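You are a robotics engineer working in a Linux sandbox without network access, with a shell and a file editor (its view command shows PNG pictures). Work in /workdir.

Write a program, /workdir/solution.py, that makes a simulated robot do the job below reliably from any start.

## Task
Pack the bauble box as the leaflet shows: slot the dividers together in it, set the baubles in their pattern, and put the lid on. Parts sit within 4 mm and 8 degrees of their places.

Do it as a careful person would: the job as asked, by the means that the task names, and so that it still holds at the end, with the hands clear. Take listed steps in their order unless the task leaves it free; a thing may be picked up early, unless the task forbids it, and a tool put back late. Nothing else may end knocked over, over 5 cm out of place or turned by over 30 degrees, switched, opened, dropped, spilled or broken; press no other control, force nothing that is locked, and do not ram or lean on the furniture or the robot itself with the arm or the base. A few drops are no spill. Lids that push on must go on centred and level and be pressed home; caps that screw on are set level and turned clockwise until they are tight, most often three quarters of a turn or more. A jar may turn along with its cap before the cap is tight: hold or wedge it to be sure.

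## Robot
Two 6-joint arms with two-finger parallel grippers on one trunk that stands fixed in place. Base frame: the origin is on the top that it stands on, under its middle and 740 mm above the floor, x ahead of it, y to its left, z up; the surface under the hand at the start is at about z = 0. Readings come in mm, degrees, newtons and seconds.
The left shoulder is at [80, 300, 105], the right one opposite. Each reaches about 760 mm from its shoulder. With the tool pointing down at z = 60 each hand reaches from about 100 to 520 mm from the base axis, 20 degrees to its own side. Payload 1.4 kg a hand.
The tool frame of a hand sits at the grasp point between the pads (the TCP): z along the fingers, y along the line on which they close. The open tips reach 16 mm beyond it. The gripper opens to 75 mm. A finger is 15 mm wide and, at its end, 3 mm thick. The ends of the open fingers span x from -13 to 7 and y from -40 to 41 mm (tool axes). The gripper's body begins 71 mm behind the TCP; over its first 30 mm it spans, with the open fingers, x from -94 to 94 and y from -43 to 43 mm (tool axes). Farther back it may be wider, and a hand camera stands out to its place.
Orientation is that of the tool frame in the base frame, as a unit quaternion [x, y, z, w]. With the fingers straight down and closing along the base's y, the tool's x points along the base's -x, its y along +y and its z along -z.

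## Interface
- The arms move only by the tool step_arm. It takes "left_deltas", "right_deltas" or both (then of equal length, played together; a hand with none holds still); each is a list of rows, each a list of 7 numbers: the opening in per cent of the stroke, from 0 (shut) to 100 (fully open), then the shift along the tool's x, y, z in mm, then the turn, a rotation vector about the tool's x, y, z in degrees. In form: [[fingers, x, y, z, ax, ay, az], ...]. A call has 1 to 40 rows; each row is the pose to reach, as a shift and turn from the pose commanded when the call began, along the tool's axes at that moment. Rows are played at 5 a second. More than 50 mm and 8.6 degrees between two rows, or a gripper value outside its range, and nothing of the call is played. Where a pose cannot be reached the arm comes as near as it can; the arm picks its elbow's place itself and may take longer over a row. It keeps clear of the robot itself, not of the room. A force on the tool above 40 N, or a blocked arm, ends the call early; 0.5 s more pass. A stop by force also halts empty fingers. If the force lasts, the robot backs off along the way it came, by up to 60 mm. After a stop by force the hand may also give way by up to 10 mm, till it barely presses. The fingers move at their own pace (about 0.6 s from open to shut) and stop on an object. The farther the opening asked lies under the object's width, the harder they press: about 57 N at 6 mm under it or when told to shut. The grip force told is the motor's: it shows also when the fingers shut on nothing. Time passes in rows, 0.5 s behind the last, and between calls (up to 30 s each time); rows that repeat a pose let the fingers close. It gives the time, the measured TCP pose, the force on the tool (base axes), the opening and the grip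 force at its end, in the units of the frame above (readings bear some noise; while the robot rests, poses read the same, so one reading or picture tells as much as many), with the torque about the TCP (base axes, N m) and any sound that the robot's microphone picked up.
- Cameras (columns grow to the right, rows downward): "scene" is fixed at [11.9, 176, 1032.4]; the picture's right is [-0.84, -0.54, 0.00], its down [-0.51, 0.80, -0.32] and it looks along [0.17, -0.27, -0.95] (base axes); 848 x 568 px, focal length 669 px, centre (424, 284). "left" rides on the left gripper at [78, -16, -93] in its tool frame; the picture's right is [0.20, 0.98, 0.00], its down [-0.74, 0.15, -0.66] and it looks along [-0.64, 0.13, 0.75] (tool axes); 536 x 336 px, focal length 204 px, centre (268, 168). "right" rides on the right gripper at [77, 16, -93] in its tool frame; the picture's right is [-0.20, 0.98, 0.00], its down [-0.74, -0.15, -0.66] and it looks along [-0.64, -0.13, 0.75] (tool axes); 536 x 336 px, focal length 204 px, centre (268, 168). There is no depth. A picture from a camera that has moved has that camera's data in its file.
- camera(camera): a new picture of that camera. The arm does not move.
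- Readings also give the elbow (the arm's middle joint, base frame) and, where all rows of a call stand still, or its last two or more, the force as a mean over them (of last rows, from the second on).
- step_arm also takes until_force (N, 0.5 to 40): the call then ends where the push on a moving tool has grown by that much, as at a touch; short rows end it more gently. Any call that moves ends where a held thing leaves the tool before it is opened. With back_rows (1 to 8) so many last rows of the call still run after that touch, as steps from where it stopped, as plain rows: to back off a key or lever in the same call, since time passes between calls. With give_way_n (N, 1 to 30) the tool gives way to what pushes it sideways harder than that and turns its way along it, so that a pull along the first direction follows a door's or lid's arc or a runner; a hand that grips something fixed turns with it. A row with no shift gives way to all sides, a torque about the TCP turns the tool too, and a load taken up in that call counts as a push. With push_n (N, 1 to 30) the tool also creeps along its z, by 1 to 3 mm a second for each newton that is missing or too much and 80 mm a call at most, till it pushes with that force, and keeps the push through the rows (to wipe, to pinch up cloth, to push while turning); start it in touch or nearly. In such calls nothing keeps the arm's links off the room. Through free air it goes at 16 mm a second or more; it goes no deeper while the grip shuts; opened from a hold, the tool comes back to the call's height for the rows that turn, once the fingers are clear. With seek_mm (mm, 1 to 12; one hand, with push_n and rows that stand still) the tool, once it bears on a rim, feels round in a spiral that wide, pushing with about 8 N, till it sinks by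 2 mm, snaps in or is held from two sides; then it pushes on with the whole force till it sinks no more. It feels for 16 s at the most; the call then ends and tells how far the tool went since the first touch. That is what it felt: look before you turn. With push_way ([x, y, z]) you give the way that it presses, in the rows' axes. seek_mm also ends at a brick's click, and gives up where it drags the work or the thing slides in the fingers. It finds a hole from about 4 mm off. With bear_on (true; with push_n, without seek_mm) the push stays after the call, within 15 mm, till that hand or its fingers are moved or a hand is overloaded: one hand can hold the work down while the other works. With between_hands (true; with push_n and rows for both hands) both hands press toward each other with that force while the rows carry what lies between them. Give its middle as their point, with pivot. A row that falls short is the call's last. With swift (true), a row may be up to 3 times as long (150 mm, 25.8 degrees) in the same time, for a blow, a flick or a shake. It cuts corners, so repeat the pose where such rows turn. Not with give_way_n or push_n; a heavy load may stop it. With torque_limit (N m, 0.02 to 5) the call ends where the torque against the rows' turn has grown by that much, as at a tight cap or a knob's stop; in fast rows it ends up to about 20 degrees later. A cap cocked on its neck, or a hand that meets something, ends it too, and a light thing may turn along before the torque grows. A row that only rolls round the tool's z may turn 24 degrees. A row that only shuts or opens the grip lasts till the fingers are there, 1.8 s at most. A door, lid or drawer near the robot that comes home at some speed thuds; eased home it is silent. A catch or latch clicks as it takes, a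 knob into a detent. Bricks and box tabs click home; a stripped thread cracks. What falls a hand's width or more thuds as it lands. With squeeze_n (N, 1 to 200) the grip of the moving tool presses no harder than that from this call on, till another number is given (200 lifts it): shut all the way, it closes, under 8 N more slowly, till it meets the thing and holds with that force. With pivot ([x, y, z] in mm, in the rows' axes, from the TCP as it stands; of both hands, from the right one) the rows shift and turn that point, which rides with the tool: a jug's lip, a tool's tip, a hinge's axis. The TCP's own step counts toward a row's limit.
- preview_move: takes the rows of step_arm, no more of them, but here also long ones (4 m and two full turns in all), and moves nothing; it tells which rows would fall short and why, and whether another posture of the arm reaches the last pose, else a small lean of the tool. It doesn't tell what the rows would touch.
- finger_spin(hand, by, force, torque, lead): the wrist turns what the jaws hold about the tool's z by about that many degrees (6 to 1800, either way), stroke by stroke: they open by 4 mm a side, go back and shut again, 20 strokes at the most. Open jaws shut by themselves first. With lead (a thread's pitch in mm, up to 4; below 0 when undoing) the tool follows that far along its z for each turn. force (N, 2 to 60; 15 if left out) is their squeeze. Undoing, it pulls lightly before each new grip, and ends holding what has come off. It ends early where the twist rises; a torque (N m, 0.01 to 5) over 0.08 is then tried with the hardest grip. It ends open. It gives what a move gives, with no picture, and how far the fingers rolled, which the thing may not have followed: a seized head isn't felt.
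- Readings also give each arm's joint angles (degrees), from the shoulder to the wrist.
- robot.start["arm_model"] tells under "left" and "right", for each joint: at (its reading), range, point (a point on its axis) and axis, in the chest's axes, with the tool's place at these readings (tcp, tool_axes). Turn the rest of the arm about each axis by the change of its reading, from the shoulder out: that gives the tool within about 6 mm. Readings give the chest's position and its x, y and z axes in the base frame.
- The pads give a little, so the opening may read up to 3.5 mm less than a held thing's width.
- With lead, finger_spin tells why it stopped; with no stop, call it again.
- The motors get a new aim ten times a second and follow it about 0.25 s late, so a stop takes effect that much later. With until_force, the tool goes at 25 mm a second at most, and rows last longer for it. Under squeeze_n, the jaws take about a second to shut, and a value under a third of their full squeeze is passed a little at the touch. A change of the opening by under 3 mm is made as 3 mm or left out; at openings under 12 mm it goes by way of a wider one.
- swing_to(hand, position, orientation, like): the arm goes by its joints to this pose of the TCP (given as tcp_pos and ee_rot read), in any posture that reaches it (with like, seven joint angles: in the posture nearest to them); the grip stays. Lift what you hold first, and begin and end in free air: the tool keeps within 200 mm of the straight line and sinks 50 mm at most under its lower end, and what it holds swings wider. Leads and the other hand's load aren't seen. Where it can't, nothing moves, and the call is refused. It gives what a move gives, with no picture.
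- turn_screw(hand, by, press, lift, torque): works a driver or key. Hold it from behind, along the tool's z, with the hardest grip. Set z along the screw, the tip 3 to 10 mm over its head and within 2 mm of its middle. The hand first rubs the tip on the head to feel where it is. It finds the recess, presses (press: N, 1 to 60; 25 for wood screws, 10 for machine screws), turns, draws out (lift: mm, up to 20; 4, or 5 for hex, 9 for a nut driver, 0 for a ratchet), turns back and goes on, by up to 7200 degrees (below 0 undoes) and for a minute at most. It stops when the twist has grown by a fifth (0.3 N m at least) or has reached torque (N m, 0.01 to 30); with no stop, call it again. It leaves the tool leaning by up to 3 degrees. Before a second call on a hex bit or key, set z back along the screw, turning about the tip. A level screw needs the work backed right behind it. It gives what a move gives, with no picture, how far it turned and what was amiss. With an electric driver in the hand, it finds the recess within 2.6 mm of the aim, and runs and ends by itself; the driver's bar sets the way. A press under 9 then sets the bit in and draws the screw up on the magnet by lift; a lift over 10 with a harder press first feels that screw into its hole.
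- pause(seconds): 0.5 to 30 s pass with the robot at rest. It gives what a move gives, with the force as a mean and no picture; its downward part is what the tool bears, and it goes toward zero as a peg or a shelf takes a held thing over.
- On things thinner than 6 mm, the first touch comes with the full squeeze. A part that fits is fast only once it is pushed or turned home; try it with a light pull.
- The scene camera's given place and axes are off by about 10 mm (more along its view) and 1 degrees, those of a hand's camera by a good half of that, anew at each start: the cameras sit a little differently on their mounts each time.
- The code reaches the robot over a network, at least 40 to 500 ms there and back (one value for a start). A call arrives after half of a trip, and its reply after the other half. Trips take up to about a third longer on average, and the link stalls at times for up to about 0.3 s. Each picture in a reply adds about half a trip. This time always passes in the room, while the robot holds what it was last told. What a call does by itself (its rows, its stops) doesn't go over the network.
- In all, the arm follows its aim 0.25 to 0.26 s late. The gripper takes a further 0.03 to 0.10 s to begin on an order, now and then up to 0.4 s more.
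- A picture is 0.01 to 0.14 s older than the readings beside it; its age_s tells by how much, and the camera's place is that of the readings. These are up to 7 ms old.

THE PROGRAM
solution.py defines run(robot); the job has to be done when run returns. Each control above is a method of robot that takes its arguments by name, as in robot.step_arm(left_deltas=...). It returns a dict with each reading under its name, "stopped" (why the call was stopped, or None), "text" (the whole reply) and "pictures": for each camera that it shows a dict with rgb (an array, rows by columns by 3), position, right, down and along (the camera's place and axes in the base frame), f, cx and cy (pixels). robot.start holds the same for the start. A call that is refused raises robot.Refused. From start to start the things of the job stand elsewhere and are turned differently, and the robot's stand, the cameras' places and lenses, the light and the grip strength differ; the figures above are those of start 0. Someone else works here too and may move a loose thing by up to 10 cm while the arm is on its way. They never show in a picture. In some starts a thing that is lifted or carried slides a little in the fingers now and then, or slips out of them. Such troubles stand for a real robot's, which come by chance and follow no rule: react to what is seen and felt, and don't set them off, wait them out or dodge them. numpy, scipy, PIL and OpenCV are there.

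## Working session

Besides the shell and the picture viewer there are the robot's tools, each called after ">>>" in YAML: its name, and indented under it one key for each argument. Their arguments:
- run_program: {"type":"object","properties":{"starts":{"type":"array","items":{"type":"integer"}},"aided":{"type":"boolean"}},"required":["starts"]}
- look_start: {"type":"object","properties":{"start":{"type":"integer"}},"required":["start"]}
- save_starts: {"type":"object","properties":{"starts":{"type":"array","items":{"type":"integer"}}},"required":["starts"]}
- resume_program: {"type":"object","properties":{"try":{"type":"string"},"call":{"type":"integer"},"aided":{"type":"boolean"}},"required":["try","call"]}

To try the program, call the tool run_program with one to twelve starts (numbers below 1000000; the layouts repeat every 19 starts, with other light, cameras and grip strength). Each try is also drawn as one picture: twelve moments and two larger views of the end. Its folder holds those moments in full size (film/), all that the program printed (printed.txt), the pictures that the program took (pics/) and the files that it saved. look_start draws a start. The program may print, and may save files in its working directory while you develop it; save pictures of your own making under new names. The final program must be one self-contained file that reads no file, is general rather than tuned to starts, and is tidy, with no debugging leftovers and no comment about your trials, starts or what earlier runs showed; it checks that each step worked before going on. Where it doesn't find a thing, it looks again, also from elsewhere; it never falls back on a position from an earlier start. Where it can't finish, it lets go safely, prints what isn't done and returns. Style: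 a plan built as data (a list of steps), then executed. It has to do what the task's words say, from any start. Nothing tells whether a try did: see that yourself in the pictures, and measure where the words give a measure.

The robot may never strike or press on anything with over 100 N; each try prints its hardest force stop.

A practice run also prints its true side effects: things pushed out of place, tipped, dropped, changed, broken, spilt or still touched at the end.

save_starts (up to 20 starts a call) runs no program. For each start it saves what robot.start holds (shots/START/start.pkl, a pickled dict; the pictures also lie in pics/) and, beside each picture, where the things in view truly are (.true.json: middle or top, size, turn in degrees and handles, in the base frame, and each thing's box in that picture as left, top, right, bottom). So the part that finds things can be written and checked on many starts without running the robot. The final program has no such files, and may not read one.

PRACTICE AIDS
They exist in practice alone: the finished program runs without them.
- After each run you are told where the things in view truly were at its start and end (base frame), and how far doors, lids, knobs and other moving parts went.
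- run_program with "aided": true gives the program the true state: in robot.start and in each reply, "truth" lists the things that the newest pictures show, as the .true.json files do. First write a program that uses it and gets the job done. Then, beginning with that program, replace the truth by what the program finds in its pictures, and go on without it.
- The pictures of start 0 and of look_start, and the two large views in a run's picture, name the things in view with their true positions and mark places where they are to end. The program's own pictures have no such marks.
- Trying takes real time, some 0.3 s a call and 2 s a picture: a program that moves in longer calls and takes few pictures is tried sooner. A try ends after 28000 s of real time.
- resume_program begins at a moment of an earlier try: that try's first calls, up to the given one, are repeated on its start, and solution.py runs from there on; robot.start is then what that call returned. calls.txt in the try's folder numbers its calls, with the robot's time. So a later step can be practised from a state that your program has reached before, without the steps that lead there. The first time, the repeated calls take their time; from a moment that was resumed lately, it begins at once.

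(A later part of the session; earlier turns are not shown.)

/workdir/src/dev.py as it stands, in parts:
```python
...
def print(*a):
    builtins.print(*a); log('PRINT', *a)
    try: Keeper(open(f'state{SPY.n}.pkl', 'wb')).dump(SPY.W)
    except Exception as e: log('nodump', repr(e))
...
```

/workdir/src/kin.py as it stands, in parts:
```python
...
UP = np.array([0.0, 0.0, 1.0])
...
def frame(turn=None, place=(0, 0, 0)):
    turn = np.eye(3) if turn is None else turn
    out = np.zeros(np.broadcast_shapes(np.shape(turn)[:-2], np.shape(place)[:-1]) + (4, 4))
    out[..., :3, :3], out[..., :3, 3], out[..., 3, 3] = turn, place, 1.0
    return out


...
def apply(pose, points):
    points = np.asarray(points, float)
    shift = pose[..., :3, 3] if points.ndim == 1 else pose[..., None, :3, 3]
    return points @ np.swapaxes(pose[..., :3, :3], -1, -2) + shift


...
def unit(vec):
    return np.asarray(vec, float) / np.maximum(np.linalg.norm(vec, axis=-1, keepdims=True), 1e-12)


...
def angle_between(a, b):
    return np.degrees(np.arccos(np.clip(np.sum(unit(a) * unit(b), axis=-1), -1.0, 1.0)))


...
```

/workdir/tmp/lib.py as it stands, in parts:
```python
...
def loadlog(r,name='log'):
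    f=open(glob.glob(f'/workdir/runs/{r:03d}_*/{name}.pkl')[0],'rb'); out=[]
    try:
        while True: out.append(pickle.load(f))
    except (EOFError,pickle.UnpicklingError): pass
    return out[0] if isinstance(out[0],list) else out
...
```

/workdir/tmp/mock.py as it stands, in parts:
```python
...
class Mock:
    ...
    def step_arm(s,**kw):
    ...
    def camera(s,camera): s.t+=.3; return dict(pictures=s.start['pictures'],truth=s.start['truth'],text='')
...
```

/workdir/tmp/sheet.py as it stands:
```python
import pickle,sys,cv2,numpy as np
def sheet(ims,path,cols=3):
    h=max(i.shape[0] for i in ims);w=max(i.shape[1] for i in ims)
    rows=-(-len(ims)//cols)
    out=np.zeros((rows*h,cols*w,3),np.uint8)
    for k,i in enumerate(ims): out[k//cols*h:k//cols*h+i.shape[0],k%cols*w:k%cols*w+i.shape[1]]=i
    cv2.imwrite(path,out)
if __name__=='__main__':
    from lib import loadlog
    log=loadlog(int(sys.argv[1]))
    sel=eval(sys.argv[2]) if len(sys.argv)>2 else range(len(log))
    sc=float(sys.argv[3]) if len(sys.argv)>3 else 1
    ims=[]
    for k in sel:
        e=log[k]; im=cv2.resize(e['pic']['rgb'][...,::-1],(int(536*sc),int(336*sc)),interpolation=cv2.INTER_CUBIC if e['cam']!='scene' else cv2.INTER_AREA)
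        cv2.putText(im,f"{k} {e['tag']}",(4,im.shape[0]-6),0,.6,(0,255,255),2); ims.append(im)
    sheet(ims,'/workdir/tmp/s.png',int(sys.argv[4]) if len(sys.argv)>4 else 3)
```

```bash
cd /workdir; head -150 runs/027_start45/dev.txt | cut -c1-220
```

```text
  45.0 #25 p9     box [319.7 126.1   0.4] yaw 171.8 tilt 0.1 lanes 0.3 ([415.0, 119.0, 27.0], -8.0)
  45.0 #25 p9     box [318.5 126.9  -0.1] yaw 171.9 tilt 0.0 lanes 1.2 ([415.0, 119.0, 27.0], -8.0)
  45.0 #25 p9     box [318.9 127.3  -0.1] yaw 171.8 tilt 0.1 lanes 1.6 ([415.0, 119.0, 27.0], -8.0)
  45.0 #25 p9     box [319.7 127.4  -0.2] yaw 171.8 tilt 0.0 lanes 1.9 ([415.0, 119.0, 27.0], -8.0)
  45.0 #25 p9     box [315.6 128.9   0.3] yaw 171.8 tilt 0.1 lanes 1.5 ([415.0, 119.0, 27.0], -8.0)
  45.0 #25 p9     box [320.8 126.2  -1. ] yaw 171.9 tilt 0.2 lanes 1.9 ([415.0, 119.0, 27.0], -8.0)
  45.0 #25 p9     box [409.2 126.    0.7] yaw 172.7 tilt 0.1 lanes 1.6 ([415.0, 119.0, 27.0], -8.0)
  45.0 #25 p9     box [411.  126.4   0.8] yaw 172.8 tilt 0.1 lanes 1.7 ([415.0, 119.0, 27.0], -8.0)
  45.0 #25 p9     box [409.1 126.    0. ] yaw 172.7 tilt 0.1 lanes 1.9 ([415.0, 119.0, 27.0], -8.0)
  45.0 #25 p9 known the pink lid [259.  337.1  17.7] | est-true [-2.1 -1.1  1.7] tilt 1/1 dyaw 1.3
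  45.0 #25 p9 known the red divider [462.5 383.6   6. ] | est-true [-2.5  2.6  0. ] tilt 0/0 dyaw 0.5
  45.0 #25 p9 known the red divider [414.7 385.9   6. ] | est-true [-2.3  1.9  0. ] tilt 0/0 dyaw 0.6
  45.0 #25 p9 known the green divider [ 461.9 -111.     6. ] | est-true [1.9 9.  0. ] tilt 0/0 dyaw 1.1
  45.0 #25 p9 known the green divider [ 409.7 -116.     6. ] | est-true [-2.3  4.   0. ] tilt 0/0 dyaw 1.1
  45.0 #25 p9 known the gold bauble [166.8 -55.9  18.3] | est-true [-2.2  1.1  0.3] tilt 0/0
  45.0 #25 p9 known the gold bauble [289.5 -52.2  30. ] | est-true [-2.5  3.8  0. ] tilt 0/0
  45.0 #25 p9 known the red bauble [ 455.3 -258.7   17.9] | est-true [9.3 5.3 2.9] tilt 0/90
  45.0 #25 p9 known the gold bauble [ 135.1 -167.6   18. ] | est-true [-1.9 -2.6 -0. ] tilt 0/0
  45.0 #25 p9 known the gold bauble [ 355.7 -180.6   30. ] | est-true [1.7 3.4 0. ] tilt 0/0
  45.0 #25 p9 known the red bauble [ 292.6 -119.1   30. ] | est-true [ 0.6 64.9  0. ] tilt 0/0
  45.0 #25 p9 known the red bauble [ 354.6 -116.4   30. ] | est-true [62.6 67.6 -0. ] tilt 0/0
  45.0 #25 p9 known the silver bauble [ 168.7 -233.2   17.8] 
  45.0 #25 p9 known the red bauble [ 294.5 -181.5   30. ] | est-true [ 2.5  2.5 -0. ] tilt 0/0
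  45.0 #25 p9 leaflet 500.54146438378905 left edge 748.0
  65.3 #29 p10     refit True [417.8 384.6   6. ] | est-true [0.8 0.6 0. ] tilt 0/0 dyaw 0.9 
  65.3 #29 p10   inspect the red divider True [417.8 384.6   6. ] | est-true [0.8 0.6 0. ] tilt 0/0 dyaw 0.9
  69.7 #31 p11     refit False [417.8 384.6   6. ] | est-true [0.8 0.6 0. ] tilt 0/0 dyaw 0.9 
  74.1 #34 p11      down [0.3 0.2 0.6]
  75.5 #36 p12     held open 1.5 [-8.7  0.  40.8] | est-true [0.1 0.6 0. ] tilt 0/0 dyaw 0.8 fit [-0.1  0.8 -0.   0.   0.1  0.9]
  77.9 #37 p12   pick None left the red divider cost 2 rel 5 open 1.5 [-17.   19.6  85.6  74.5  95.1  70.8]
  81.3 #39 p13     held open 1.5 [-8.7  0.  40.8] | est-true [1.1 1.6 0.7] tilt 0/0 dyaw 0.8 fit [ 0.2 -0.5 -0.1  1.2  0.4  1.4]
  81.3 #39 p13     box [416.8 121.1  -0.1] yaw 172.7 tilt 0.1 lanes 1.6 ([415.0, 119.0, 27.0], -8.0)
  83.0 #41 p14     held open 1.5 [-8.7  0.  40.8] | est-true [ 1.5  2.  -0.1] tilt 0/0 dyaw 1.3 fit [ 0.2 -0.6 -0.1  1.2  0.4  1.4]
  83.0 #41 p14     box [417.  120.9  -0.2] yaw 172.5 tilt 0.0 lanes 1.7 ([415.0, 119.0, 27.0], -8.0)
  83.0 #41 p14   over True [23.2 25.9 76.5 73.5 91.  15.5]
  93.2 #48 p14       press [406.5 146.5  43.4] after [406.8 146.4  44.7]
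  93.2 #48 p14   slide_home True
  93.2 #49 p15     held open 1.5 [-8.7  0.  40.8] | est-true [0.8 1.8 0.7] tilt 0/0 dyaw 0.5 fit None
  93.2 #49 p15     stays True
  99.7 #53 p16     box [417.2 122.4  -0.2] yaw 172.6 tilt 0.1 lanes 1.7 ([414.0, 121.0, 27.0], -8.0)
  99.7 #53 p16   sits True [420.2 145.7   2.9] SLOT| est-true [-0.7  1.3  0. ] tilt 0/0 dyaw 0.0
  99.7 #53 p16 STEP red divider in the first guides None
 103.2 #55 p17     refit True [466.1 382.5   6. ] | est-true [1.1 1.5 0. ] tilt 0/0 dyaw 0.7 
 103.2 #55 p17   inspect the red divider True [466.1 382.5   6. ] | est-true [1.1 1.5 0. ] tilt 0/0 dyaw 0.7
 107.0 #57 p18     refit False [466.1 382.5   6. ] | est-true [1.1 1.5 0. ] tilt 0/0 dyaw 0.7 
 111.5 #60 p18      down [ 0.1  0.  -0.5]
 113.6 #63 p19     held open 1.8 [-9.3  0.  39.8] | est-true [ 0.2  1.5 -0. ] tilt 0/0 dyaw 0.6 fit [ 1.  -1.9 -0.3  2.   0.8  1.9]
 116.0 #64 p19   pick None left the red divider cost 3 rel 5 open 1.8 [-14.7  30.5  70.2  79.3  95.2  72.9]
 119.5 #66 p20     held open 1.8 [-9.3  0.  39.8] | est-true [2.2 1.5 0.2] tilt 1/1 dyaw 0.6 fit [ 0.1 -0.5 -0.1  0.6  0.3  1.4]
 119.5 #66 p20     box [416.3 121.6  -0.4] yaw 172.6 tilt 0.2 lanes 1.7 ([414.0, 121.0, 27.0], -8.0)
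 119.5 #66 p20   over True [28.9 29.8 71.6 75.6 91.1 21.5]
 131.4 #75 p20       press [400.9  99.7  42.1] after [401.   99.6  43.5]
 131.4 #75 p20   slide_home True
 131.4 #76 p21     held open 1.8 [-9.3  0.  39.8] | est-true [2.6 1.  0.6] tilt 0/0 dyaw 0.6 fit None
 131.4 #76 p21     stays True
 137.6 #80 p22     box [415.8 121.5   0. ] yaw 172.6 tilt 0.2 lanes 1.7 ([414.0, 120.0, 27.0], -8.0)
 137.6 #80 p22   sits True [412.8  98.2   3.8] SLOT| est-true [-0.3 -0.3  0. ] tilt 0/0 dyaw 0.0
 137.6 #80 p22 STEP red divider in the second guides None
 141.3 #82 p23     refit True [ 466.4 -119.7    6. ] | est-true [6.4 0.3 0. ] tilt 0/0 dyaw 1.3 
 141.3 #82 p23   inspect the green divider True [ 466.4 -119.7    6. ] | est-true [6.4 0.3 0. ] tilt 0/0 dyaw 1.3
 151.6 #85 p24     refit False [ 466.4 -119.7    6. ] | est-true [6.4 0.3 0. ] tilt 0/0 dyaw 1.3 
 159.4 #92 p24      down [0.1 0.6 1.7]
 160.2 #94 p25     held open 1.5 [17.1 -0.  35.3] | est-true [-3.5  0.2  0.1] tilt 1/1 dyaw 1.4 fit [-0.1 -0.   0.1  2.9 -0.7  5.7]
 162.7 #95 p25   pick None right the green divider cost 15 rel 30 open 1.5 [ 19.6  27.8  75.8  67.3  61.6 -69. ]
 165.1 #97 p26     held open 1.5 [17.1 -0.  35.3] | est-true [-4.9  2.5 -0.1] tilt 7/6 dyaw 0.4 fit [ 0.1  0.2  0.1  0.4 -0.1 -0.9]
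 165.1 #97 p26     box [410.  124.4  -1.9] yaw 172.6 tilt 0.1 lanes 1.7 ([414.0, 120.0, 27.0], -8.0)
 165.1 #97 p26   over True [ 47.3  44.4  51.2  52.7  74.  -31.5]
 172.5 #103 p26       line slide_home z 70 miss [-1.8 -2.3 -7.7] [-0.5  0.8  0.1] F [9.3, 9.6, 2.2]
 173.9 #104 p26       line slide_home z 51 miss [-2.8 -2.6 -4.7] [-0.7  1.   0.3] F [5.8, 4.9, 1.2]
 177.8 #107 p26       press [430.5 118.9  41.4] after [430.6 119.   43.8]
 177.8 #107 p26   slide_home True
 177.8 #108 p27     held open 1.5 [17.1 -0.  35.3] | est-true [-8.1  3.1  0.7] tilt 1/0 dyaw 0.9 fit None
 177.8 #108 p27     stays True
 185.3 #112 p28     box [410.2 125.3  -2.3] yaw 172.5 tilt 0.1 lanes 1.7 ([416.0, 122.0, 27.0], -8.0)
 185.3 #112 p28   sits True [433.5 122.2   1.4] SLOT| est-true [ 1.3 -0.3  0. ] tilt 0/0 dyaw 0.0
 185.3 #112 p28 STEP green divider in the first notches None
 188.2 #114 p29     refit True [ 411.2 -116.5    6. ] | est-true [-6.8  3.5  0. ] tilt 0/5 dyaw 1.5 
 188.2 #114 p29   inspect the green divider True [ 411.2 -116.5    6. ] | est-true [-6.8  3.5  0. ] tilt 0/5 dyaw 1.5
 193.7 #116 p30     refit False [ 411.2 -116.5    6. ] | est-true [-6.8  3.5  0. ] tilt 0/5 dyaw 1.5 
 199.1 #120 p30      down [0.4 0.3 0.9]
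 200.4 #122 p31     held open 1.5 [17.   0.  34.8] | est-true [-4.8  3.5 -1. ] tilt 0/0 dyaw 1.6 fit [-1.  -4.   0.7  3.2 -1.2  2.7]
 202.9 #123 p31   pick None right the green divider cost 11 rel 30 open 1.5 [ 23.1  16.   92.1  60.2  62.8 -65.5]
 205.3 #125 p32     held open 1.5 [17.   0.  34.8] | est-true [-4.7  6.2 -0.8] tilt 1/0 dyaw 0.3 fit [ 0.2 -0.   0.1 -2.5 -0.3  0.2]
 205.3 #125 p32     box [410.8 127.   -1.5] yaw 172.6 tilt 0.1 lanes 1.7 ([416.0, 122.0, 27.0], -8.0)
 205.3 #125 p32   over True [ 52.4  46.2  46.1  60.6  76.  -26.8]
 206.8 #126 p32       line slide_home z 96 miss [-0.7 -0.6 -4. ] [-0.4  0.7  0.3] F [3.9, 5.6, 1.5]
 211.7 #131 p32       line slide_home z 84 miss [-0.5 -1.3 -5.3] [-0.3  0.8  0.3] F [4.6, 5.4, 0.7]
 213.1 #132 p32       line slide_home z 70 miss [-1.6 -1.5 -4.5] [-0.5  0.8  0.1] F [3.0, 3.0, -0.2]
 214.8 #133 p32       line slide_home z 51 miss [-2.1 -1.4 -5.4] [-0.4  0.7  0.2] F [3.4, 2.8, 0.4]
 218.7 #136 p32       press [384.7 126.5  40. ] after [385.  126.8  41.6]
 218.7 #136 p32   slide_home True
 218.7 #137 p33     held open 1.5 [17.   0.  34.8] | est-true [-7.8  4.4 -1.1] tilt 0/1 dyaw 0.8 fit None
 218.7 #137 p33     stays True
 225.7 #141 p34     box [409.2 123.9  -1.5] yaw 172.7 tilt 0.2 lanes 1.7 ([415.0, 121.0, 27.0], -8.0)
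 225.7 #141 p34   sits True [385.8 126.9   4.1] SLOT| est-true [-1.3  0.3  0. ] tilt 0/0 dyaw 0.0
 225.7 #141 p34 STEP green divider in the second notches None
 229.0 #143 p35     refit True [ 164.3 -235.4   18.1] | est-true [-1.7 -3.4  0.1] tilt 0/0 raw 1 ev 2.34 1.00 0.73 0.83
 229.0 #143 p35   inspect the silver bauble True [ 164.3 -235.4   18.1] | est-true [-1.7 -3.4  0.1] tilt 0/0
 239.5 #147 p36     refit False [ 164.3 -235.4   18.1] | est-true [-1.7 -3.4  0.1] tilt 0/0 raw 1 ev 2.34 0.37 0.36 0.70
 245.1 #151 p36      down [0.2 0.1 0.5]
 246.6 #152 p36   pick EXC left the silver bauble cost 19 rel 50 open 0.0 [ 70.7  40.2  75.1  33.3  47.6 -46.6]
 246.6 #152 p36 STEP silver bauble in the middle EXC
 246.6 #152 p36 PRINT silver bauble in the middle: the fingers missed the silver bauble
 255.8 #156 p36   recover None
 258.3 #158 p37   inspect the silver bauble False [ 164.3 -235.4   18.1] | est-true [ -8.7 -47.4   4.1] tilt 0/119
 260.4 #160 p38     refit True [ 168.2 -193.5   18.2] | est-true [-7.  -4.2  2.8] tilt 56/119 raw 56 ev 0.36 1.00 0.83 0.71
 263.5 #162 p39     refit True [ 172.3 -192.7   18.6] | est-true [-2.8 -3.3  3.2] tilt 57/119 raw 57 ev 0.65 1.00 0.82 0.61
 267.2 #164 p40     refit False [ 172.3 -192.7   18.6] | est-true [-2.8 -3.3  3.2] tilt 57/119 raw 57 ev 0.65 1.00 0.55 0.53
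 267.2 #164 p40   inspect the silver bauble True [ 172.3 -192.7   18.6] | est-true [-2.8 -3.3  3.2] tilt 57/119
 272.8 #166 p41     dimple [235.  -60.4  30. ] [230.  -58.4  30. ]
 280.7 #169 p42     refit True [ 171.8 -189.4   18.3] | est-true [-3.3 -0.   2.9] tilt 57/119 raw 57 ev 0.61 0.87 0.94 0.76
 285.4 #172 p42      down [-0.1 -0.1 -0.1]
 287.6 #175 p43     held open 40.0 [ 1.5  0.7 10.4] | est-true [-2.7 -1.9  1. ] tilt 57/121 
 290.1 #176 p43   pick None right the silver bauble cost 11 rel 42 open 40.0 [ 85.4 -21.8 134.7  74.3 103.9 -63.6]
 294.4 #178 p44     held open 40.0 [ 1.5  0.7 10.4] | est-true [-3.3  2.1  1.1] tilt 3/108 
 300.5 #183 p44      down [0.2 0.8 0.2]
 305.2 #186 p44   put_down None
 305.2 #186 p44   relay True
 308.3 #188 p45     refit True [230.5 -59.4  30. ] | est-true [-3.9 -1.8  1.4] tilt 61/117 raw 61 ev 0.49 1.00 0.82 0.77
 316.0 #191 p46     refit True [232.1 -56.9  30.3] | est-true [-2.   0.4  0.4] tilt 88/117 raw 88 ev 1.64 1.00 0.92 0.71
 319.2 #193 p47     refit True [232.6 -59.3  30. ] | est-true [-1.8 -2.  -1.3] tilt 116/117 raw 116 ev 2.46 1.00 0.83 0.54
 319.2 #193 p47   inspect the silver bauble True [232.6 -59.3  30. ] | est-true [-1.8 -2.  -1.3] tilt 116/117
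 323.6 #195 p48     dimple [ 236.3 -124.3   30. ] [ 232.3 -120.3   30. ]
 328.9 #197 p49     refit True [230.3 -59.1  29.8] | est-true [-4.1 -1.8 -1.5] tilt 116/117 raw 116 ev 2.43 1.00 0.82 0.80
 333.2 #200 p49      down [0.6 0.4 1.1]
 335.4 #203 p50     held open 37.0 [ 0.8 -0.3 11. ] | est-true [-6.1 -2.8 -1.6] tilt 116/117 
 337.6 #204 p50   pick None right the silver bauble cost 68 rel 92 open 37.0 [43.1 26.9 88.7 84.  73.7 40.6]
 341.7 #206 p51     held open 37.0 [ 0.8 -0.3 11. ] | est-true [-2.4 -0.5  3.4] tilt 39/39 
 349.4 #213 p51      down [1.2 1.4 3.1]
 354.1 #216 p51   put_down None
 354.1 #216 p51   relay True
 359.0 #218 p52     refit True [ 231.5 -121.6   30. ] | est-true [-4.3 -1.7 -0.4] tilt 30/31 raw 30 ev 2.16 1.00 0.90 0.58
 359.0 #218 p52   inspect the silver bauble True [ 231.5 -121.6   30. ] | est-true [-4.3 -1.7 -0.4] tilt 30/31
 363.2 #220 p53     dimple [235.  -60.4  30. ] [231.  -56.4  30. ]
 366.6 #222 p54     refit True [ 233.9 -121.    30.1] | est-true [-1.9 -1.1 -0.3] tilt 30/31 raw 30 ev 3.69 1.00 0.73 0.69
 370.1 #224 p54      down [ 0.4  0.7 -0.2]
 372.6 #228 p55     held open 36.0 [ 0.1 -1.   6.3] | est-true [-2.2 -1.   2.2] tilt 30/31 
 374.8 #229 p55   pick None right the silver bauble cost 5 rel 31 open 36.0 [ 48.9   3.6 109.3  67.6  90.3   9.1]
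 377.2 #231 p56     held open 36.0 [ 0.1 -1.   6.3] | est-true [-2.7 -0.7  2.9] tilt 2/1 
 382.4 #235 p56      down [0.1 1.4 3.2]
 386.3 #238 p56   put_down None
 386.3 #238 p56   relay True
 389.2 #240 p57     refit True [231.  -53.4  29.9] | est-true [-4.   0.6 -0.1] tilt 0/0 raw 1 ev 2.55 1.00 0.83 0.80
 389.2 #240 p57   inspect the silver bauble True [231.  -53.4  29.9] | est-true [-4.   0.6 -0.1] tilt 0/0
 399.6 #243 p58     refit False [231.  -53.4  29.9] | est-true [-4.   0.6 -0.1] tilt 0/0 raw 1 ev 2.55 1.00 0.38 0.54
 404.6 #247 p58       line come_down z 64 miss [ 0.8 -2.9  3.7] [ 0.2 -0.7  0.1] F [-0.1, -0.8, 3.5]
 406.3 #249 p58      down [ 1.5 -2.5  3.2]
 408.0 #251 p58   pick EXC left the silver bauble cost 0 rel 20 open 0.0 [66.5 15.6 99.2 44.9 91.7  6.3]
 408.0 #251 p58 STEP silver bauble in the middle EXC
 408.0 #251 p58 PRINT silver bauble in the middle: the fingers missed the silver bauble
```

```bash
cd /workdir/tmp; cat t80.py; cat t66.py; cat lib.py; python3 - <<'E'
from lib import *
L=loadlog(2745)
for i,e in enumerate(L[:10]):
    B=[t for t in e['truth'] if t['name']=='bauble box']
    print(i,e['cam'],e['call'],[(t['centre'],t['yaw']) for t in B])
E
```

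```text
from lib import *
import re
rows=[]
for run in [2219,2220,2225,2227,2229,2232,2234,2235,2236,2237,2102,2103,2104,2105,2106,2107,2109,2111]:
    L=loadlog(run); M=loadlog(run,'moves')
    for i,e in enumerate(L[:-1]):
        n=L[i+1]
        if not(e['tag'].endswith('bring_over') and e['held'] and 'bauble' in e['held'][0] and not n['held']): continue
        side=e['cam']; mv=[m for m in M if e['call']<m[0]<n['call'] and side+'_deltas' in m[3]]
        k=[j for j,m in enumerate(mv) if m[3][side+'_deltas'][0][0]>0]
        if not k: continue
        k=k[0]; before=mv[k-1][4]; after=mv[k][4]; ch=Chain(side)
        def pose(r): return frame(Rotation.from_quat(r[side+'_ee_rot']).as_matrix(),r[side+'_tcp_pos'])
        hov=[m for m in M if m[0]<e['call']][-1][4]
        held=apply(e['tool'],e['held'][1][:3,3])
        T=[t for t in e['truth'] if 'bauble' in t['name'] and 'box' not in t['name']]; t=min(T,key=lambda t:np.linalg.norm(t['centre']-held))
        c=e['held'][1][:3,3]; d=apply(pose(before),c)-apply(pose(hov),c)
        rel=np.array(t['centre'])+d
        T=[u for u in n['truth'] if u['name']==t['name']]
        if not T: continue
        u=min(T,key=lambda u:np.linalg.norm(u['centre']-rel))
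        fw=unit(e['tool'][:3,0]*[-1,-1,0]); A=np.array([fw,np.cross(UP,fw),UP])
        rows.append((run,i,rel[2]-25,*(A@(u['centre']-rel))[:2],t['tilt'],u['tilt'],*(A@(apply(pose(after),c)-apply(pose(before),c))),angle_between(e['tool'][:3,2],-UP)))
R=np.array(rows); np.set_printoptions(precision=1)
print(len(R),'height mean/sd',R[:,2].mean(),R[:,2].std()); print(np.sort(R[:,2]))
print('shift',R[:,3:5].mean(0),R[:,3:5].std(0)); print('hand at release',R[:,7:10].mean(0),R[:,7:10].std(0)); print('tilts',np.bincount(R[:,5].astype(int)))
print(R[np.argsort(-np.hypot(R[:,3],R[:,4]))[:14]])
print(R[np.argsort(-R[:,2])[:10]])
from lib import *
run,a,b=map(int,sys.argv[1:4])
M=loadlog(run,'moves')
for n,name,tag,kw,r in M:
    if a<=n<=b:
        side=kw.get('hand') or ('left' if 'left_deltas' in kw else 'right')
        rows=kw.get(side+'_deltas',[[0]*7])
        print(n,f"{r['t']:.1f}",tag[-18:].ljust(18),side[0],len(rows),np.array(rows[-1]).round(1),'tcp',np.array(r[side+'_tcp_pos']),'F',np.array(r[side+'_force']),r[side+'_opening'], np.delete(r[side+'_joint angles'],2) if len(sys.argv)>4 else '')
import pickle,json,glob,os,sys
for _f in open('/workdir/src/ORDER').read().split():
    if os.path.exists(f'/workdir/src/{_f}'): exec(compile(open(f'/workdir/src/{_f}').read(),_f,'exec'))
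from sheet import sheet
np.set_printoptions(precision=2,suppress=True,linewidth=200)
def start(i): return pickle.load(open(f'/workdir/shots/{i}/start.pkl','rb'))
def truth(i,c='scene'): return json.load(open(f'/workdir/shots/{i}/pics/000_{c}.true.json'))['things']
def loadlog(r,name='log'):
    f=open(glob.glob(f'/workdir/runs/{r:03d}_*/{name}.pkl')[0],'rb'); out=[]
    try:
        while True: out.append(pickle.load(f))
    except (EOFError,pickle.UnpicklingError): pass
    return out[0] if isinstance(out[0],list) else out
def vw(e):
    v=View(e['pic'],e.get('opening') or 75.); v.pose=e['camera']; v.tool=e['tool']; return v
def bgr(v,s=1): return cv2.resize(np.clip(v.rgb[...,::-1],0,255).astype(np.uint8),None,fx=s,fy=s,interpolation=cv2.INTER_CUBIC)
def dots(im,px,s=1,col=(0,255,255),r=1):
    for p in np.reshape(px,(-1,2)):
        if abs(p).max()<3000: cv2.circle(im,(int(round(((p[0]+.5)*s-.5)*16)),int(round(((p[1]+.5)*s-.5)*16))),r*16,col,-1,cv2.LINE_AA,4)
def label(im,t): cv2.putText(im,str(t),(4,im.shape[0]-6),0,.55,(0,255,255),2); return im
0 left 5 [([317.0, 126.0, 27.0], -9.0)]
1 left 7 [([317.0, 126.0, 27.0], -9.0)]
2 left 9 [([317.0, 126.0, 27.0], -9.0)]
3 left 12 [([317.0, 126.0, 27.0], -9.0)]
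4 right 16 [([317.0, 126.0, 27.0], -9.0)]
5 right 18 [([346.0, 124.0, 27.0], -8.0)]
6 right 20 [([415.0, 119.0, 27.0], -8.0)]
7 right 22 [([415.0, 119.0, 27.0], -8.0)]
8 right 25 [([415.0, 119.0, 27.0], -8.0)]
9 left 29 [([415.0, 119.0, 27.0], -8.0)]
```

```bash
cd /workdir/tmp; cat > t90.py <<'E'
from lib import *
rows=[]
runs=eval(sys.argv[1])
for run in runs:
    L=loadlog(run); M=loadlog(run,'moves')
    for i,e in enumerate(L[:-1]):
        n=L[i+1]
        if not(e['tag'].endswith('bring_over') and e['held'] and 'bauble' in e['held'][0] and not n['held']): continue
        side=e['cam']; mv=[m for m in M if e['call']<m[0]<n['call'] and side+'_deltas' in m[3]]
        k=[j for j,m in enumerate(mv) if m[3][side+'_deltas'][0][0]>0]
        if not k: continue
        k=k[0]; s=[j for j,m in enumerate(mv) if m[3].get('squeeze_n')==2]; s=s[0] if s else k
        before=mv[s-1][4]; soft=mv[k-1][4]; after=mv[k][4]
        def pose(r): return frame(Rotation.from_quat(r[side+'_ee_rot']).as_matrix(),r[side+'_tcp_pos'])
        hov=[m for m in M if m[0]<e['call']][-1][4]
        held=apply(e['tool'],e['held'][1][:3,3])
        T=[t for t in e['truth'] if 'bauble' in t['name'] and 'box' not in t['name']]; t=min(T,key=lambda t:np.linalg.norm(t['centre']-held))
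        c=e['held'][1][:3,3]; d=apply(pose(before),c)-apply(pose(hov),c)
        rel=np.array(t['centre'])+d
        T=[u for u in n['truth'] if u['name']==t['name']]
        if not T: continue
        u=min(T,key=lambda u:np.linalg.norm(u['centre']-rel))
        fw=unit(e['tool'][:3,0]*[-1,-1,0]); A=np.array([fw,np.cross(UP,fw),UP])
        rows.append((run,mv[k][0],rel[2]-25,*(A@(u['centre']-rel))[:2],t['tilt'],u['tilt'],*(A@(apply(pose(after),c)-apply(pose(before),c))),angle_between(e['tool'][:3,2],-UP),before[side+'_opening'],soft[side+'_opening'],before[side+'_grasp_force'],soft[side+'_grasp_force'],k-s, angle_between(e['held'][1][:3,2],-UP)))
R=np.array(rows); np.set_printoptions(precision=1)
print(len(R),'height mean/sd',R[:,2].mean(),R[:,2].std()); print(np.sort(R[:,2]))
print('shift',R[:,3:5].mean(0),R[:,3:5].std(0)); print('hand at release',R[:,7:10].mean(0),R[:,7:10].std(0)); print('tilts',np.bincount(R[:,5].astype(int)))
print('run call height shiftfw shiftside tilt0 tilt1 hand(3) pitch open0 open1 f0 f1 n rel')
print(R[np.argsort(-np.hypot(R[:,3],R[:,4]))[:14]])
print(R[R[:,6]>0])
print(R[:,11:15].mean(0),R[:,11:15].std(0))
E
python3 t90.py "range(2738,2750)"; python3 t90.py "[2219,2220,2225,2227,2229,2232,2234,2235,2236,2237,2102,2103,2104,2105,2106,2107,2109,2111]"
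```

```text
110 height mean/sd 0.2556949244791631 0.7194268256739603
[-1.4 -1.1 -1.1 -0.9 -0.8 -0.7 -0.7 -0.6 -0.5 -0.5 -0.5 -0.5 -0.5 -0.4 -0.4 -0.4 -0.4 -0.4 -0.3 -0.3 -0.3 -0.3 -0.2 -0.2 -0.2 -0.2 -0.2 -0.2 -0.1 -0.1 -0.1 -0.1 -0.1 -0.1 -0.1 -0.1 -0.1 -0.1 -0.1
 -0.1 -0.  -0.  -0.  -0.   0.   0.   0.1  0.1  0.1  0.1  0.1  0.2  0.2  0.2  0.2  0.2  0.2  0.2  0.2  0.2  0.2  0.2  0.2  0.3  0.3  0.3  0.3  0.3  0.3  0.3  0.4  0.4  0.4  0.4  0.5  0.5  0.5  0.5
  0.5  0.5  0.6  0.6  0.6  0.6  0.6  0.6  0.7  0.7  0.7  0.8  0.8  0.9  0.9  0.9  0.9  1.   1.   1.   1.   1.   1.2  1.3  1.5  1.5  1.7  1.8  1.9  2.1  2.8  3. ]
shift [0.3 0.9] [1.4 1.2]
hand at release [0.1 0.1 0.1] [0.4 0.7 0.3]
tilts [33 60  8  1  3  3  2]
run call height shiftfw shiftside tilt0 tilt1 hand(3) pitch open0 open1 f0 f1 n rel
[[2745.   443.     1.2    8.     0.8    2.    21.     0.5    1.9    0.8   20.8    8.2    8.2    7.7    6.3    1.    20.5]
 [2738.   267.    -0.3    2.8    5.7    2.    19.     0.    -0.1    0.2   19.5    8.1    7.6   13.8   43.2    1.    20.1]
 [2739.   345.     2.1    4.8    4.     4.    17.     0.3    0.9    0.1   26.     8.2    7.5   12.4   44.1    1.    25.9]
 [2746.   411.    -0.4    5.3    1.8    3.    16.     0.    -0.4   -0.3   31.     7.7    7.7   33.4   33.7    1.    31. ]
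 [2747.   402.     1.     5.1    1.5    2.    17.     0.     0.3    0.2   25.2    7.4    7.4   36.2   36.7    1.    25.4]
 [2745.   293.    -0.2   -1.6    3.7    5.     0.    -1.4    0.2    1.    15.1    7.5    8.    13.7    5.4    1.    15. ]
 [2745.   612.    -0.     3.     2.2    6.     0.     1.4   -0.5    0.7   14.7    7.8    7.8   17.2   17.9    1.    14.8]
 [2745.   356.     0.2    1.8    2.7    1.     0.    -0.5    0.8   -1.5   20.9    8.     8.    11.3    5.6    1.    19.7]
 [2742.   240.     0.1   -1.3    2.9    1.     0.    -0.1    0.9    0.3   26.4    7.6    7.6   25.9   26.7    1.    26.4]
 [2744.   185.     3.    -2.7    1.5    2.     0.    -0.7    0.5   -0.2   20.1    7.6    7.3   13.5   44.     1.    20.3]
 [2746.   282.     2.8   -2.8    1.1    2.     0.    -0.1    0.1   -1.    31.6    8.4    7.7    7.9   36.2    1.    30.7]
 [2745.   821.     0.3    0.2    2.8    5.     0.     0.2    0.2    0.4   14.8    8.     8.    19.1   18.7    1.    15. ]
 [2746.   360.     0.3   -1.1    2.5    4.     0.     0.2   -0.     0.5   25.3    7.7    7.7   16.9   16.9    1.    25.5]
 [2745.   411.    -0.3   -0.2    2.8    1.     0.     0.3   -0.2    0.5   25.     8.     8.2   11.1    6.6    1.    25. ]]
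[[2738.   267.    -0.3    2.8    5.7    2.    19.     0.    -0.1    0.2   19.5    8.1    7.6   13.8   43.2    1.    20.1]
 [2739.   345.     2.1    4.8    4.     4.    17.     0.3    0.9    0.1   26.     8.2    7.5   12.4   44.1    1.    25.9]
 [2745.   443.     1.2    8.     0.8    2.    21.     0.5    1.9    0.8   20.8    8.2    8.2    7.7    6.3    1.    20.5]
 [2746.   411.    -0.4    5.3    1.8    3.    16.     0.    -0.4   -0.3   31.     7.7    7.7   33.4   33.7    1.    31. ]
 [2747.   402.     1.     5.1    1.5    2.    17.     0.     0.3    0.2   25.2    7.4    7.4   36.2   36.7    1.    25.4]]
[ 7.8  7.8 21.9 22.6] [ 0.2  0.3  9.7 13.6]
157 height mean/sd 0.2822235717813901 0.6427965417848948
[-1.9 -1.6 -1.3 -1.3 -0.9 -0.8 -0.6 -0.5 -0.5 -0.5 -0.5 -0.5 -0.4 -0.4 -0.4 -0.3 -0.3 -0.3 -0.3 -0.3 -0.3 -0.2 -0.2 -0.2 -0.2 -0.2 -0.2 -0.2 -0.2 -0.2 -0.2 -0.2 -0.2 -0.2 -0.2 -0.2 -0.1 -0.1 -0.1
 -0.1 -0.1 -0.1 -0.1 -0.1 -0.1 -0.1 -0.  -0.  -0.  -0.  -0.  -0.  -0.  -0.  -0.   0.   0.   0.1  0.1  0.1  0.1  0.1  0.1  0.1  0.1  0.2  0.2  0.2  0.2  0.2  0.2  0.2  0.2  0.2  0.2  0.2  0.2  0.2
  0.2  0.2  0.3  0.3  0.3  0.3  0.3  0.3  0.3  0.3  0.3  0.3  0.3  0.3  0.3  0.4  0.4  0.4  0.4  0.4  0.4  0.4  0.4  0.4  0.5  0.5  0.5  0.5  0.5  0.5  0.5  0.5  0.5  0.5  0.5  0.5  0.5  0.6  0.6
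  0.6  0.6  0.6  0.7  0.7  0.7  0.7  0.7  0.7  0.7  0.7  0.8  0.8  0.8  0.8  0.8  0.8  0.9  0.9  0.9  1.   1.   1.   1.1  1.1  1.1  1.1  1.2  1.3  1.3  1.3  1.6  1.6  1.6  1.8  1.8  1.9  2.   2.
  2.3]
shift [0.  1.1] [0.9 1. ]
hand at release [ 0.   0.  -0.1] [0.4 0.4 0.4]
tilts [52 74 20  7  2  1  1]
run call height shiftfw shiftside tilt0 tilt1 hand(3) pitch open0 open1 f0 f1 n rel
[[2220.   357.     1.6    6.2    4.1    1.    20.     0.5   -0.1   -0.3   25.6    7.7    7.7   33.7   33.7    0.    25.5]
 [2104.   389.     0.2   -0.5    3.5    1.     0.    -0.4    0.3   -1.1   20.8    7.5    7.5   40.5   40.5    0.    20.9]
 [2104.   239.     0.9   -2.6    1.9    2.     0.     0.7    0.     2.    31.2    7.8    7.8   33.6   33.6    0.    30.9]
 [2107.   175.     0.7   -0.4    3.1    2.     0.     0.     0.6    0.3   19.9    8.1    8.1   11.5   11.5    0.    20.2]
 [2109.   149.     0.7   -2.7    1.2    6.     0.    -0.3    0.4   -0.1   26.1    7.3    7.3   32.1   32.1    0.    26.1]
 [2219.   200.     0.2    0.7    2.9    2.     0.     0.8    0.6    0.4   35.4    7.3    7.3   37.3   37.3    0.    35.6]
 [2107.   222.     0.5   -1.4    2.6    3.     0.    -0.4    0.1    0.4   25.9    8.1    8.1   13.    13.     0.    25.6]
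 [2227.   224.     0.4    0.6    2.8    1.     0.     0.5    0.7    0.2   20.1    7.7    7.7   17.7   17.7    0.    20. ]
 [2220.   173.    -0.1   -0.     2.8    0.     0.    -0.5    0.8   -0.2   19.9    7.7    7.7   34.1   34.1    0.    20.1]
 [2109.   282.     0.3   -0.5    2.7    2.     0.    -0.     0.5    0.3   20.9    7.9    7.9   15.2   15.2    0.    20.7]
 [2109.   193.    -0.3   -0.3    2.7    1.     0.     0.1    0.6    0.3   20.4    7.9    7.9   29.5   29.5    0.    20.7]
 [2234.   203.     1.9   -0.2    2.6    0.     0.     0.1   -0.1   -0.1   15.2    8.1    8.1   12.6   12.6    0.    15.2]
 [2103.   181.     0.4    0.     2.6    1.     0.    -0.     0.1   -0.3   26.2    7.6    7.6   14.3   14.3    0.    25.6]
 [2234.   159.    -1.9    0.5    2.5    1.     0.    -0.5    0.3   -0.4   20.1    7.8    7.8   19.4   19.4    0.    20.1]]
[[2220.   357.     1.6    6.2    4.1    1.    20.     0.5   -0.1   -0.3   25.6    7.7    7.7   33.7   33.7    0.    25.5]]
[ 7.8  7.8 21.4 21.4] [ 0.2  0.2 10.1 10.1]
```

```bash
cd /workdir/tmp; cat > t91.py <<'E'
from lib import *
for run in eval(sys.argv[1]):
    M=loadlog(run,'moves'); out=[]
    for j,(n,name,tag,kw,r) in enumerate(M):
        if kw.get('squeeze_n')==12 and M[j-1][3].get('squeeze_n')!=12:
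            side='left' if 'left_deltas' in kw else 'right'
            s=''
            for m in M[j:j+9]:
                if m[3].get(side+'_deltas',[[1]])[0][0]>0: break
                s+=f" {'*' if m[3].get('squeeze_n')==2 else ''}{m[4][side+'_opening']:.1f}/{m[4][side+'_grasp_force']:.0f}"
            print(run,n,side[0],f"{M[j-1][4][side+'_opening']:.1f} dt {r['t']-M[j-1][4]['t']:.1f}",s)
E
python3 t91.py "[2738,2739,2746,2747]"
```

```text
2738 145 r 21.6 dt 1.3  7.8/16 7.8/16 7.8/16 7.8/16 7.8/16 7.8/16 7.8/16 *7.8/7
2738 168 r 21.9 dt 1.3  8.1/7 7.6/42 7.6/41 7.6/41 7.6/41 7.6/41 7.6/41 7.6/41 *7.6/41
2738 210 r 21.1 dt 1.3  7.8/29 7.8/29 7.8/29 7.8/28 7.8/29 7.8/29 7.8/29 7.8/29 7.8/30
2738 234 r 21.9 dt 1.2  8.1/10 8.1/9 7.8/10 7.8/9 7.8/9 7.8/9 7.8/10 *8.1/6
2738 256 r 22.1 dt 0.9  10.8/2 8.1/15 8.1/14 8.1/14 8.1/14 8.1/14 8.1/14 8.1/14 *7.6/43
2738 298 r 21.9 dt 1.4  7.8/20 7.8/20 7.8/21 7.8/20 7.8/20 7.8/20 7.8/20 *7.8/20
2738 319 r 21.9 dt 0.9  11.1/4 7.8/11 7.8/11 7.8/11 7.8/11 7.8/11 7.8/11 7.8/11 7.8/10
2738 346 r 22.4 dt 0.8  13.5/1 7.8/12 7.8/12 7.8/11 7.8/12 7.8/12 7.8/12 7.8/11 7.8/12
2738 370 r 22.1 dt 1.3  8.1/16 8.1/16 8.1/16 8.1/17 8.1/16 8.1/16 8.1/16 8.1/16 8.1/16
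2739 142 l 21.4 dt 1.2  12.2/2 7.8/35 7.8/35 7.8/34 7.8/35 7.8/34 7.8/34 7.8/35 7.8/35
2739 168 l 21.8 dt 1.7  7.5/38 7.5/38 7.5/38 7.5/38 7.5/38 7.5/38 7.5/38 7.5/37 7.5/38
2739 197 l 22.4 dt 1.7  7.5/22 7.5/23 7.5/22 7.5/22 7.5/23 7.5/22 7.5/23 *7.5/22
2739 218 r 22.4 dt 1.6  8.2/13 8.2/12 8.2/13 8.2/12 8.2/12 8.2/13 8.2/13 8.2/12 *7.8/44
2739 239 r 21.8 dt 1.5  7.8/28 7.8/28 7.8/28 7.8/28 7.8/28 7.8/28 7.8/28 7.8/28 7.8/27
2739 263 l 21.8 dt 1.6  7.5/39 7.5/40 7.5/40 7.5/40 7.5/40 7.5/40 7.5/40 *7.5/40
2739 285 l 22.4 dt 1.7  7.8/13 7.8/13 7.8/13 7.8/13 7.8/13 7.8/13 7.8/13 7.8/13 *8.2/6
2739 307 r 21.8 dt 1.4  10.5/1 7.8/17 7.8/16 7.8/16 7.8/17 7.8/16 7.8/16 7.8/17 7.8/17
2739 335 l 22.1 dt 1.5  8.2/13 8.2/12 8.2/12 8.2/13 8.2/12 8.2/13 8.2/12 *7.5/44
2746 169 l 21.6 dt 0.9  10.8/1 7.7/13 7.7/12 7.7/13 7.7/13 7.7/12 7.7/13 7.7/12 *8.1/6
2746 192 l 22.0 dt 1.4  7.7/34 7.7/34 7.7/34 7.7/34 7.7/34 7.7/34 7.7/34 7.7/34 7.7/34
2746 216 l 21.8 dt 1.5  7.5/34 7.5/33 7.5/34 7.5/33 7.5/33 7.5/33 7.5/33 7.5/33 7.5/34
2746 238 l 22.4 dt 1.5  7.5/34 7.5/34 7.5/34 7.5/35 7.5/34 7.5/34 7.5/34 7.5/34 7.5/35
2746 268 r 21.8 dt 1.3  8.4/7 8.4/8 8.4/8 8.4/8 8.4/8 8.4/7 8.4/8 8.4/8 8.4/8
2746 296 l 22.4 dt 1.4  7.7/15 7.7/15 7.7/16 7.7/16 7.7/15 7.7/16 7.7/16 7.7/16 7.7/16
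2746 320 r 21.8 dt 1.3  11.2/1 7.9/7 7.9/8 7.9/8 7.9/8 7.9/8 7.9/8 7.9/8 7.9/8
2746 347 l 22.0 dt 0.9  13.0/2 7.7/17 7.7/17 7.7/17 7.7/17 7.7/17 7.7/17 7.7/16 7.7/17
2746 378 l 16.5 dt 1.4  7.5/32 7.5/31 7.5/32 7.5/32 7.5/32 7.5/32 7.5/32 *7.5/32
2746 400 l 22.4 dt 1.3  8.4/6 7.7/34 7.7/34 7.7/34 7.7/34 7.7/34 7.7/34 7.7/33 *7.7/34
2747 144 l 21.5 dt 1.3  9.1/0 7.4/32 7.4/31 7.4/32 7.4/31 7.4/31 7.4/31 7.4/31 7.4/31
2747 172 l 21.5 dt 1.6  8.8/5 7.7/36 7.7/36 7.7/36 7.7/36 7.7/37 7.7/36 7.7/36 7.7/36
2747 199 l 21.7 dt 1.2  12.2/0 7.7/35 7.7/35 7.7/34 7.7/34 7.7/35 7.7/34 7.7/34 7.7/35
2747 229 l 21.8 dt 1.4  7.9/20 7.7/15 7.7/15 7.7/15 7.7/15 7.7/15 7.7/15 7.7/15 7.7/15
2747 313 l 22.1 dt 1.6  7.8/35 7.8/36 7.8/36 7.8/36 7.8/35 7.8/35 7.8/35 7.8/35 7.8/36
2747 336 l 21.8 dt 2.0  7.4/59 7.7/15 7.7/15 7.7/15 7.7/15 7.7/15 7.7/15 7.7/15 7.7/15
2747 362 r 21.0 dt 1.8  7.6/43 7.6/43 7.6/43 7.6/43 7.4/43 7.4/43 7.4/42 7.4/43 7.4/43
2747 390 l 22.1 dt 1.6  7.4/36 7.4/36 7.4/36 7.4/36 7.4/36 7.4/36 7.4/37 7.4/36 7.4/36
2747 434 l 22.4 dt 1.6  8.0/16 8.0/16 8.0/16 8.0/16 8.0/16 8.0/16 8.0/16 *8.2/7
```

```bash
cd /workdir; cat > solution.py <<'E'
import numpy as np
def run(robot):
    def step(op, n=1, **k):
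        r = robot.step_arm(right_deltas=[[op/0.75,0,0,0,0,0,0]]*n, **k); return r
    def tilt():
        r = robot.camera(camera='right')
        T=[t for t in r['truth'] if 'gold' in t['name']]
        t=min(T,key=lambda t:np.linalg.norm(np.array(t['centre'])-[275,-133,25]))
        return t['centre'],t['tilt']
    print('start',tilt())
    step(18,squeeze_n=200); print('open',tilt())
    for x in [7.5,7,6.5,6]*3+[5,5,5,4,4,4,3,3,3,0,0,0]:
        step(22); r=step(x); a=(r['right_opening'],r['right_grasp_force']); r=step(x,3); b=(r['right_opening'],r['right_grasp_force'])
        t0=tilt(); step(18); step(18,3); t=tilt()
        print(x,a,b,t0,t)
        if t[1]>10: break
E
```

```text
(no output)
```

>>> resume_program:
  try: "027_start38"
  call: 265
  aided: true

```text
start 38: the program ran to its end; ended at 529 s after 171 calls; force stops 0; side effects: none; picture: runs/028_start38/film.png
truly, at the start (base frame, mm): bauble box middle [242.0, -104.0, 27.0], turned 54.0 degrees; red divider middle [421.0, 176.0, 26.0], turned -87.0 degrees; red divider middle [469.0, 178.0, 26.0], turned -87.0 degrees; green divider middle [419.0, -330.0, 26.0], turned -91.0 degrees; green divider middle [467.0, -331.0, 26.0], turned -91.0 degrees; silver bauble middle [171.0, -332.0, 21.0], turned 88.0 degrees; gold bauble middle [131.0, -252.0, 21.0], turned -92.0 degrees; gold bauble middle [182.0, -399.0, 21.0], turned -113.0 degrees; gold bauble middle [360.0, -393.0, 33.0], turned -91.0 degrees; gold bauble middle [301.0, -264.0, 33.0], turned -91.0 degrees; red bauble middle [299.0, -328.0, 33.0], turned -91.0 degrees; red bauble middle [363.0, -265.0, 33.0], turned -91.0 degrees; red bauble middle [298.0, -392.0, 33.0], turned -91.0 degrees; red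 bauble middle [361.0, -329.0, 33.0], turned -91.0 degrees; window lid middle [267.0, 188.0, 37.0], turned -67.0 degrees; parts board middle [347.0, -329.0, 8.0], turned -91.0 degrees
truly, at the end (base frame, mm): bauble box middle [238.0, -103.0, 27.0], turned 54.0 degrees; red divider middle [257.0, -116.0, 24.0], turned -126.0 degrees; red divider middle [220.0, -89.0, 24.0], turned -126.0 degrees; green divider middle [225.0, -122.0, 24.0], turned -36.0 degrees; green divider middle [252.0, -84.0, 24.0], turned -35.0 degrees; silver bauble middle [237.0, -103.0, 25.0], turned 173.0 degrees; gold bauble middle [200.0, -76.0, 25.0], turned -97.0 degrees; gold bauble middle [210.0, -142.0, 25.0], turned -9.0 degrees; gold bauble middle [282.0, -129.0, 25.0], turned -47.0 degrees; gold bauble middle [266.0, -66.0, 25.0], turned -57.0 degrees; red bauble middle [299.0, -328.0, 33.0], turned -91.0 degrees; red bauble middle [363.0, -265.0, 33.0], turned -91.0 degrees; red bauble middle [298.0, -392.0, 33.0], turned -91.0 degrees; red bauble middle [361.0, -329.0, 33.0], turned -91.0 degrees; window lid middle [267.0, 188.0, 37.0], turned -67.0 degrees; parts board middle [347.0, -329.0, 8.0], turned -91.0 degrees
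start ([275.0, -132.0, 25.0], 2)
open ([275.0, -133.0, 25.0], 0)
7.5 (7.8, 33.6) (7.8, 33.6) ([276.0, -132.0, 25.0], 1) ([276.0, -132.0, 25.0], 0)
7 (7.8, 35.5) (7.8, 36.2) ([276.0, -132.0, 25.0], 0) ([276.0, -132.0, 25.0], 0)
6.5 (7.8, 38.0) (7.8, 38.0) ([277.0, -132.0, 25.0], 1) ([277.0, -132.0, 25.0], 0)
6 (7.8, 43.5) (7.8, 43.9) ([277.0, -132.0, 25.0], 0) ([277.0, -132.0, 25.0], 0)
7.5 (7.8, 34.2) (7.8, 34.8) ([277.0, -132.0, 25.0], 0) ([277.0, -132.0, 25.0], 0)
7 (7.8, 36.2) (7.8, 37.1) ([278.0, -131.0, 25.0], 0) ([279.0, -131.0, 25.0], 0)
6.5 (7.8, 35.8) (7.8, 35.8) ([279.0, -131.0, 25.0], 0) ([279.0, -131.0, 25.0], 0)
6 (7.6, 42.8) (7.6, 43.3) ([279.0, -131.0, 25.0], 0) ([279.0, -131.0, 25.0], 0)
7.5 (8.4, 6.2) (8.4, 5.6) ([280.0, -130.0, 25.0], 1) ([280.0, -130.0, 25.0], 0)
7 (8.1, 8.5) (8.1, 9.1) ([280.0, -130.0, 25.0], 0) ([280.0, -130.0, 25.0], 0)
6.5 (7.6, 42.5) (7.6, 42.1) ([280.0, -130.0, 25.0], 0) ([280.0, -130.0, 25.0], 0)
6 (7.6, 44.1) (7.6, 43.3) ([280.0, -130.0, 25.0], 0) ([280.0, -130.0, 25.0], 0)
5 (7.6, 42.9) (7.6, 42.7) ([280.0, -130.0, 25.0], 0) ([280.0, -131.0, 25.0], 0)
5 (7.6, 42.3) (7.6, 42.5) ([280.0, -130.0, 25.0], 0) ([280.0, -131.0, 25.0], 0)
5 (7.6, 40.2) (7.6, 40.1) ([280.0, -130.0, 25.0], 0) ([280.0, -130.0, 25.0], 0)
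4 (7.6, 45.1) (7.6, 45.5) ([281.0, -130.0, 25.0], 0) ([281.0, -130.0, 25.0], 0)
4 (7.6, 44.9) (7.6, 45.2) ([281.0, -130.0, 25.0], 0) ([281.0, -130.0, 25.0], 0)
4 (7.6, 45.8) (7.6, 45.2) ([281.0, -130.0, 25.0], 0) ([281.0, -130.0, 25.0], 0)
3 (7.8, 26.6) (7.8, 26.4) ([281.0, -130.0, 25.0], 0) ([281.0, -130.0, 25.0], 0)
3 (7.8, 24.6) (7.3, 45.7) ([281.0, -130.0, 25.0], 0) ([281.0, -130.0, 25.0], 0)
3 (7.3, 45.7) (7.3, 45.1) ([281.0, -129.0, 25.0], 0) ([281.0, -129.0, 25.0], 0)
0 (7.3, 56.6) (7.3, 56.7) ([281.0, -129.0, 25.0], 0) ([281.0, -129.0, 25.0], 0)
0 (7.3, 57.0) (7.3, 57.0) ([282.0, -129.0, 25.0], 0) ([282.0, -129.0, 25.0], 0)
0 (7.0, 57.2) (7.0, 56.7) ([282.0, -129.0, 25.0], 0) ([282.0, -129.0, 25.0], 0)
```

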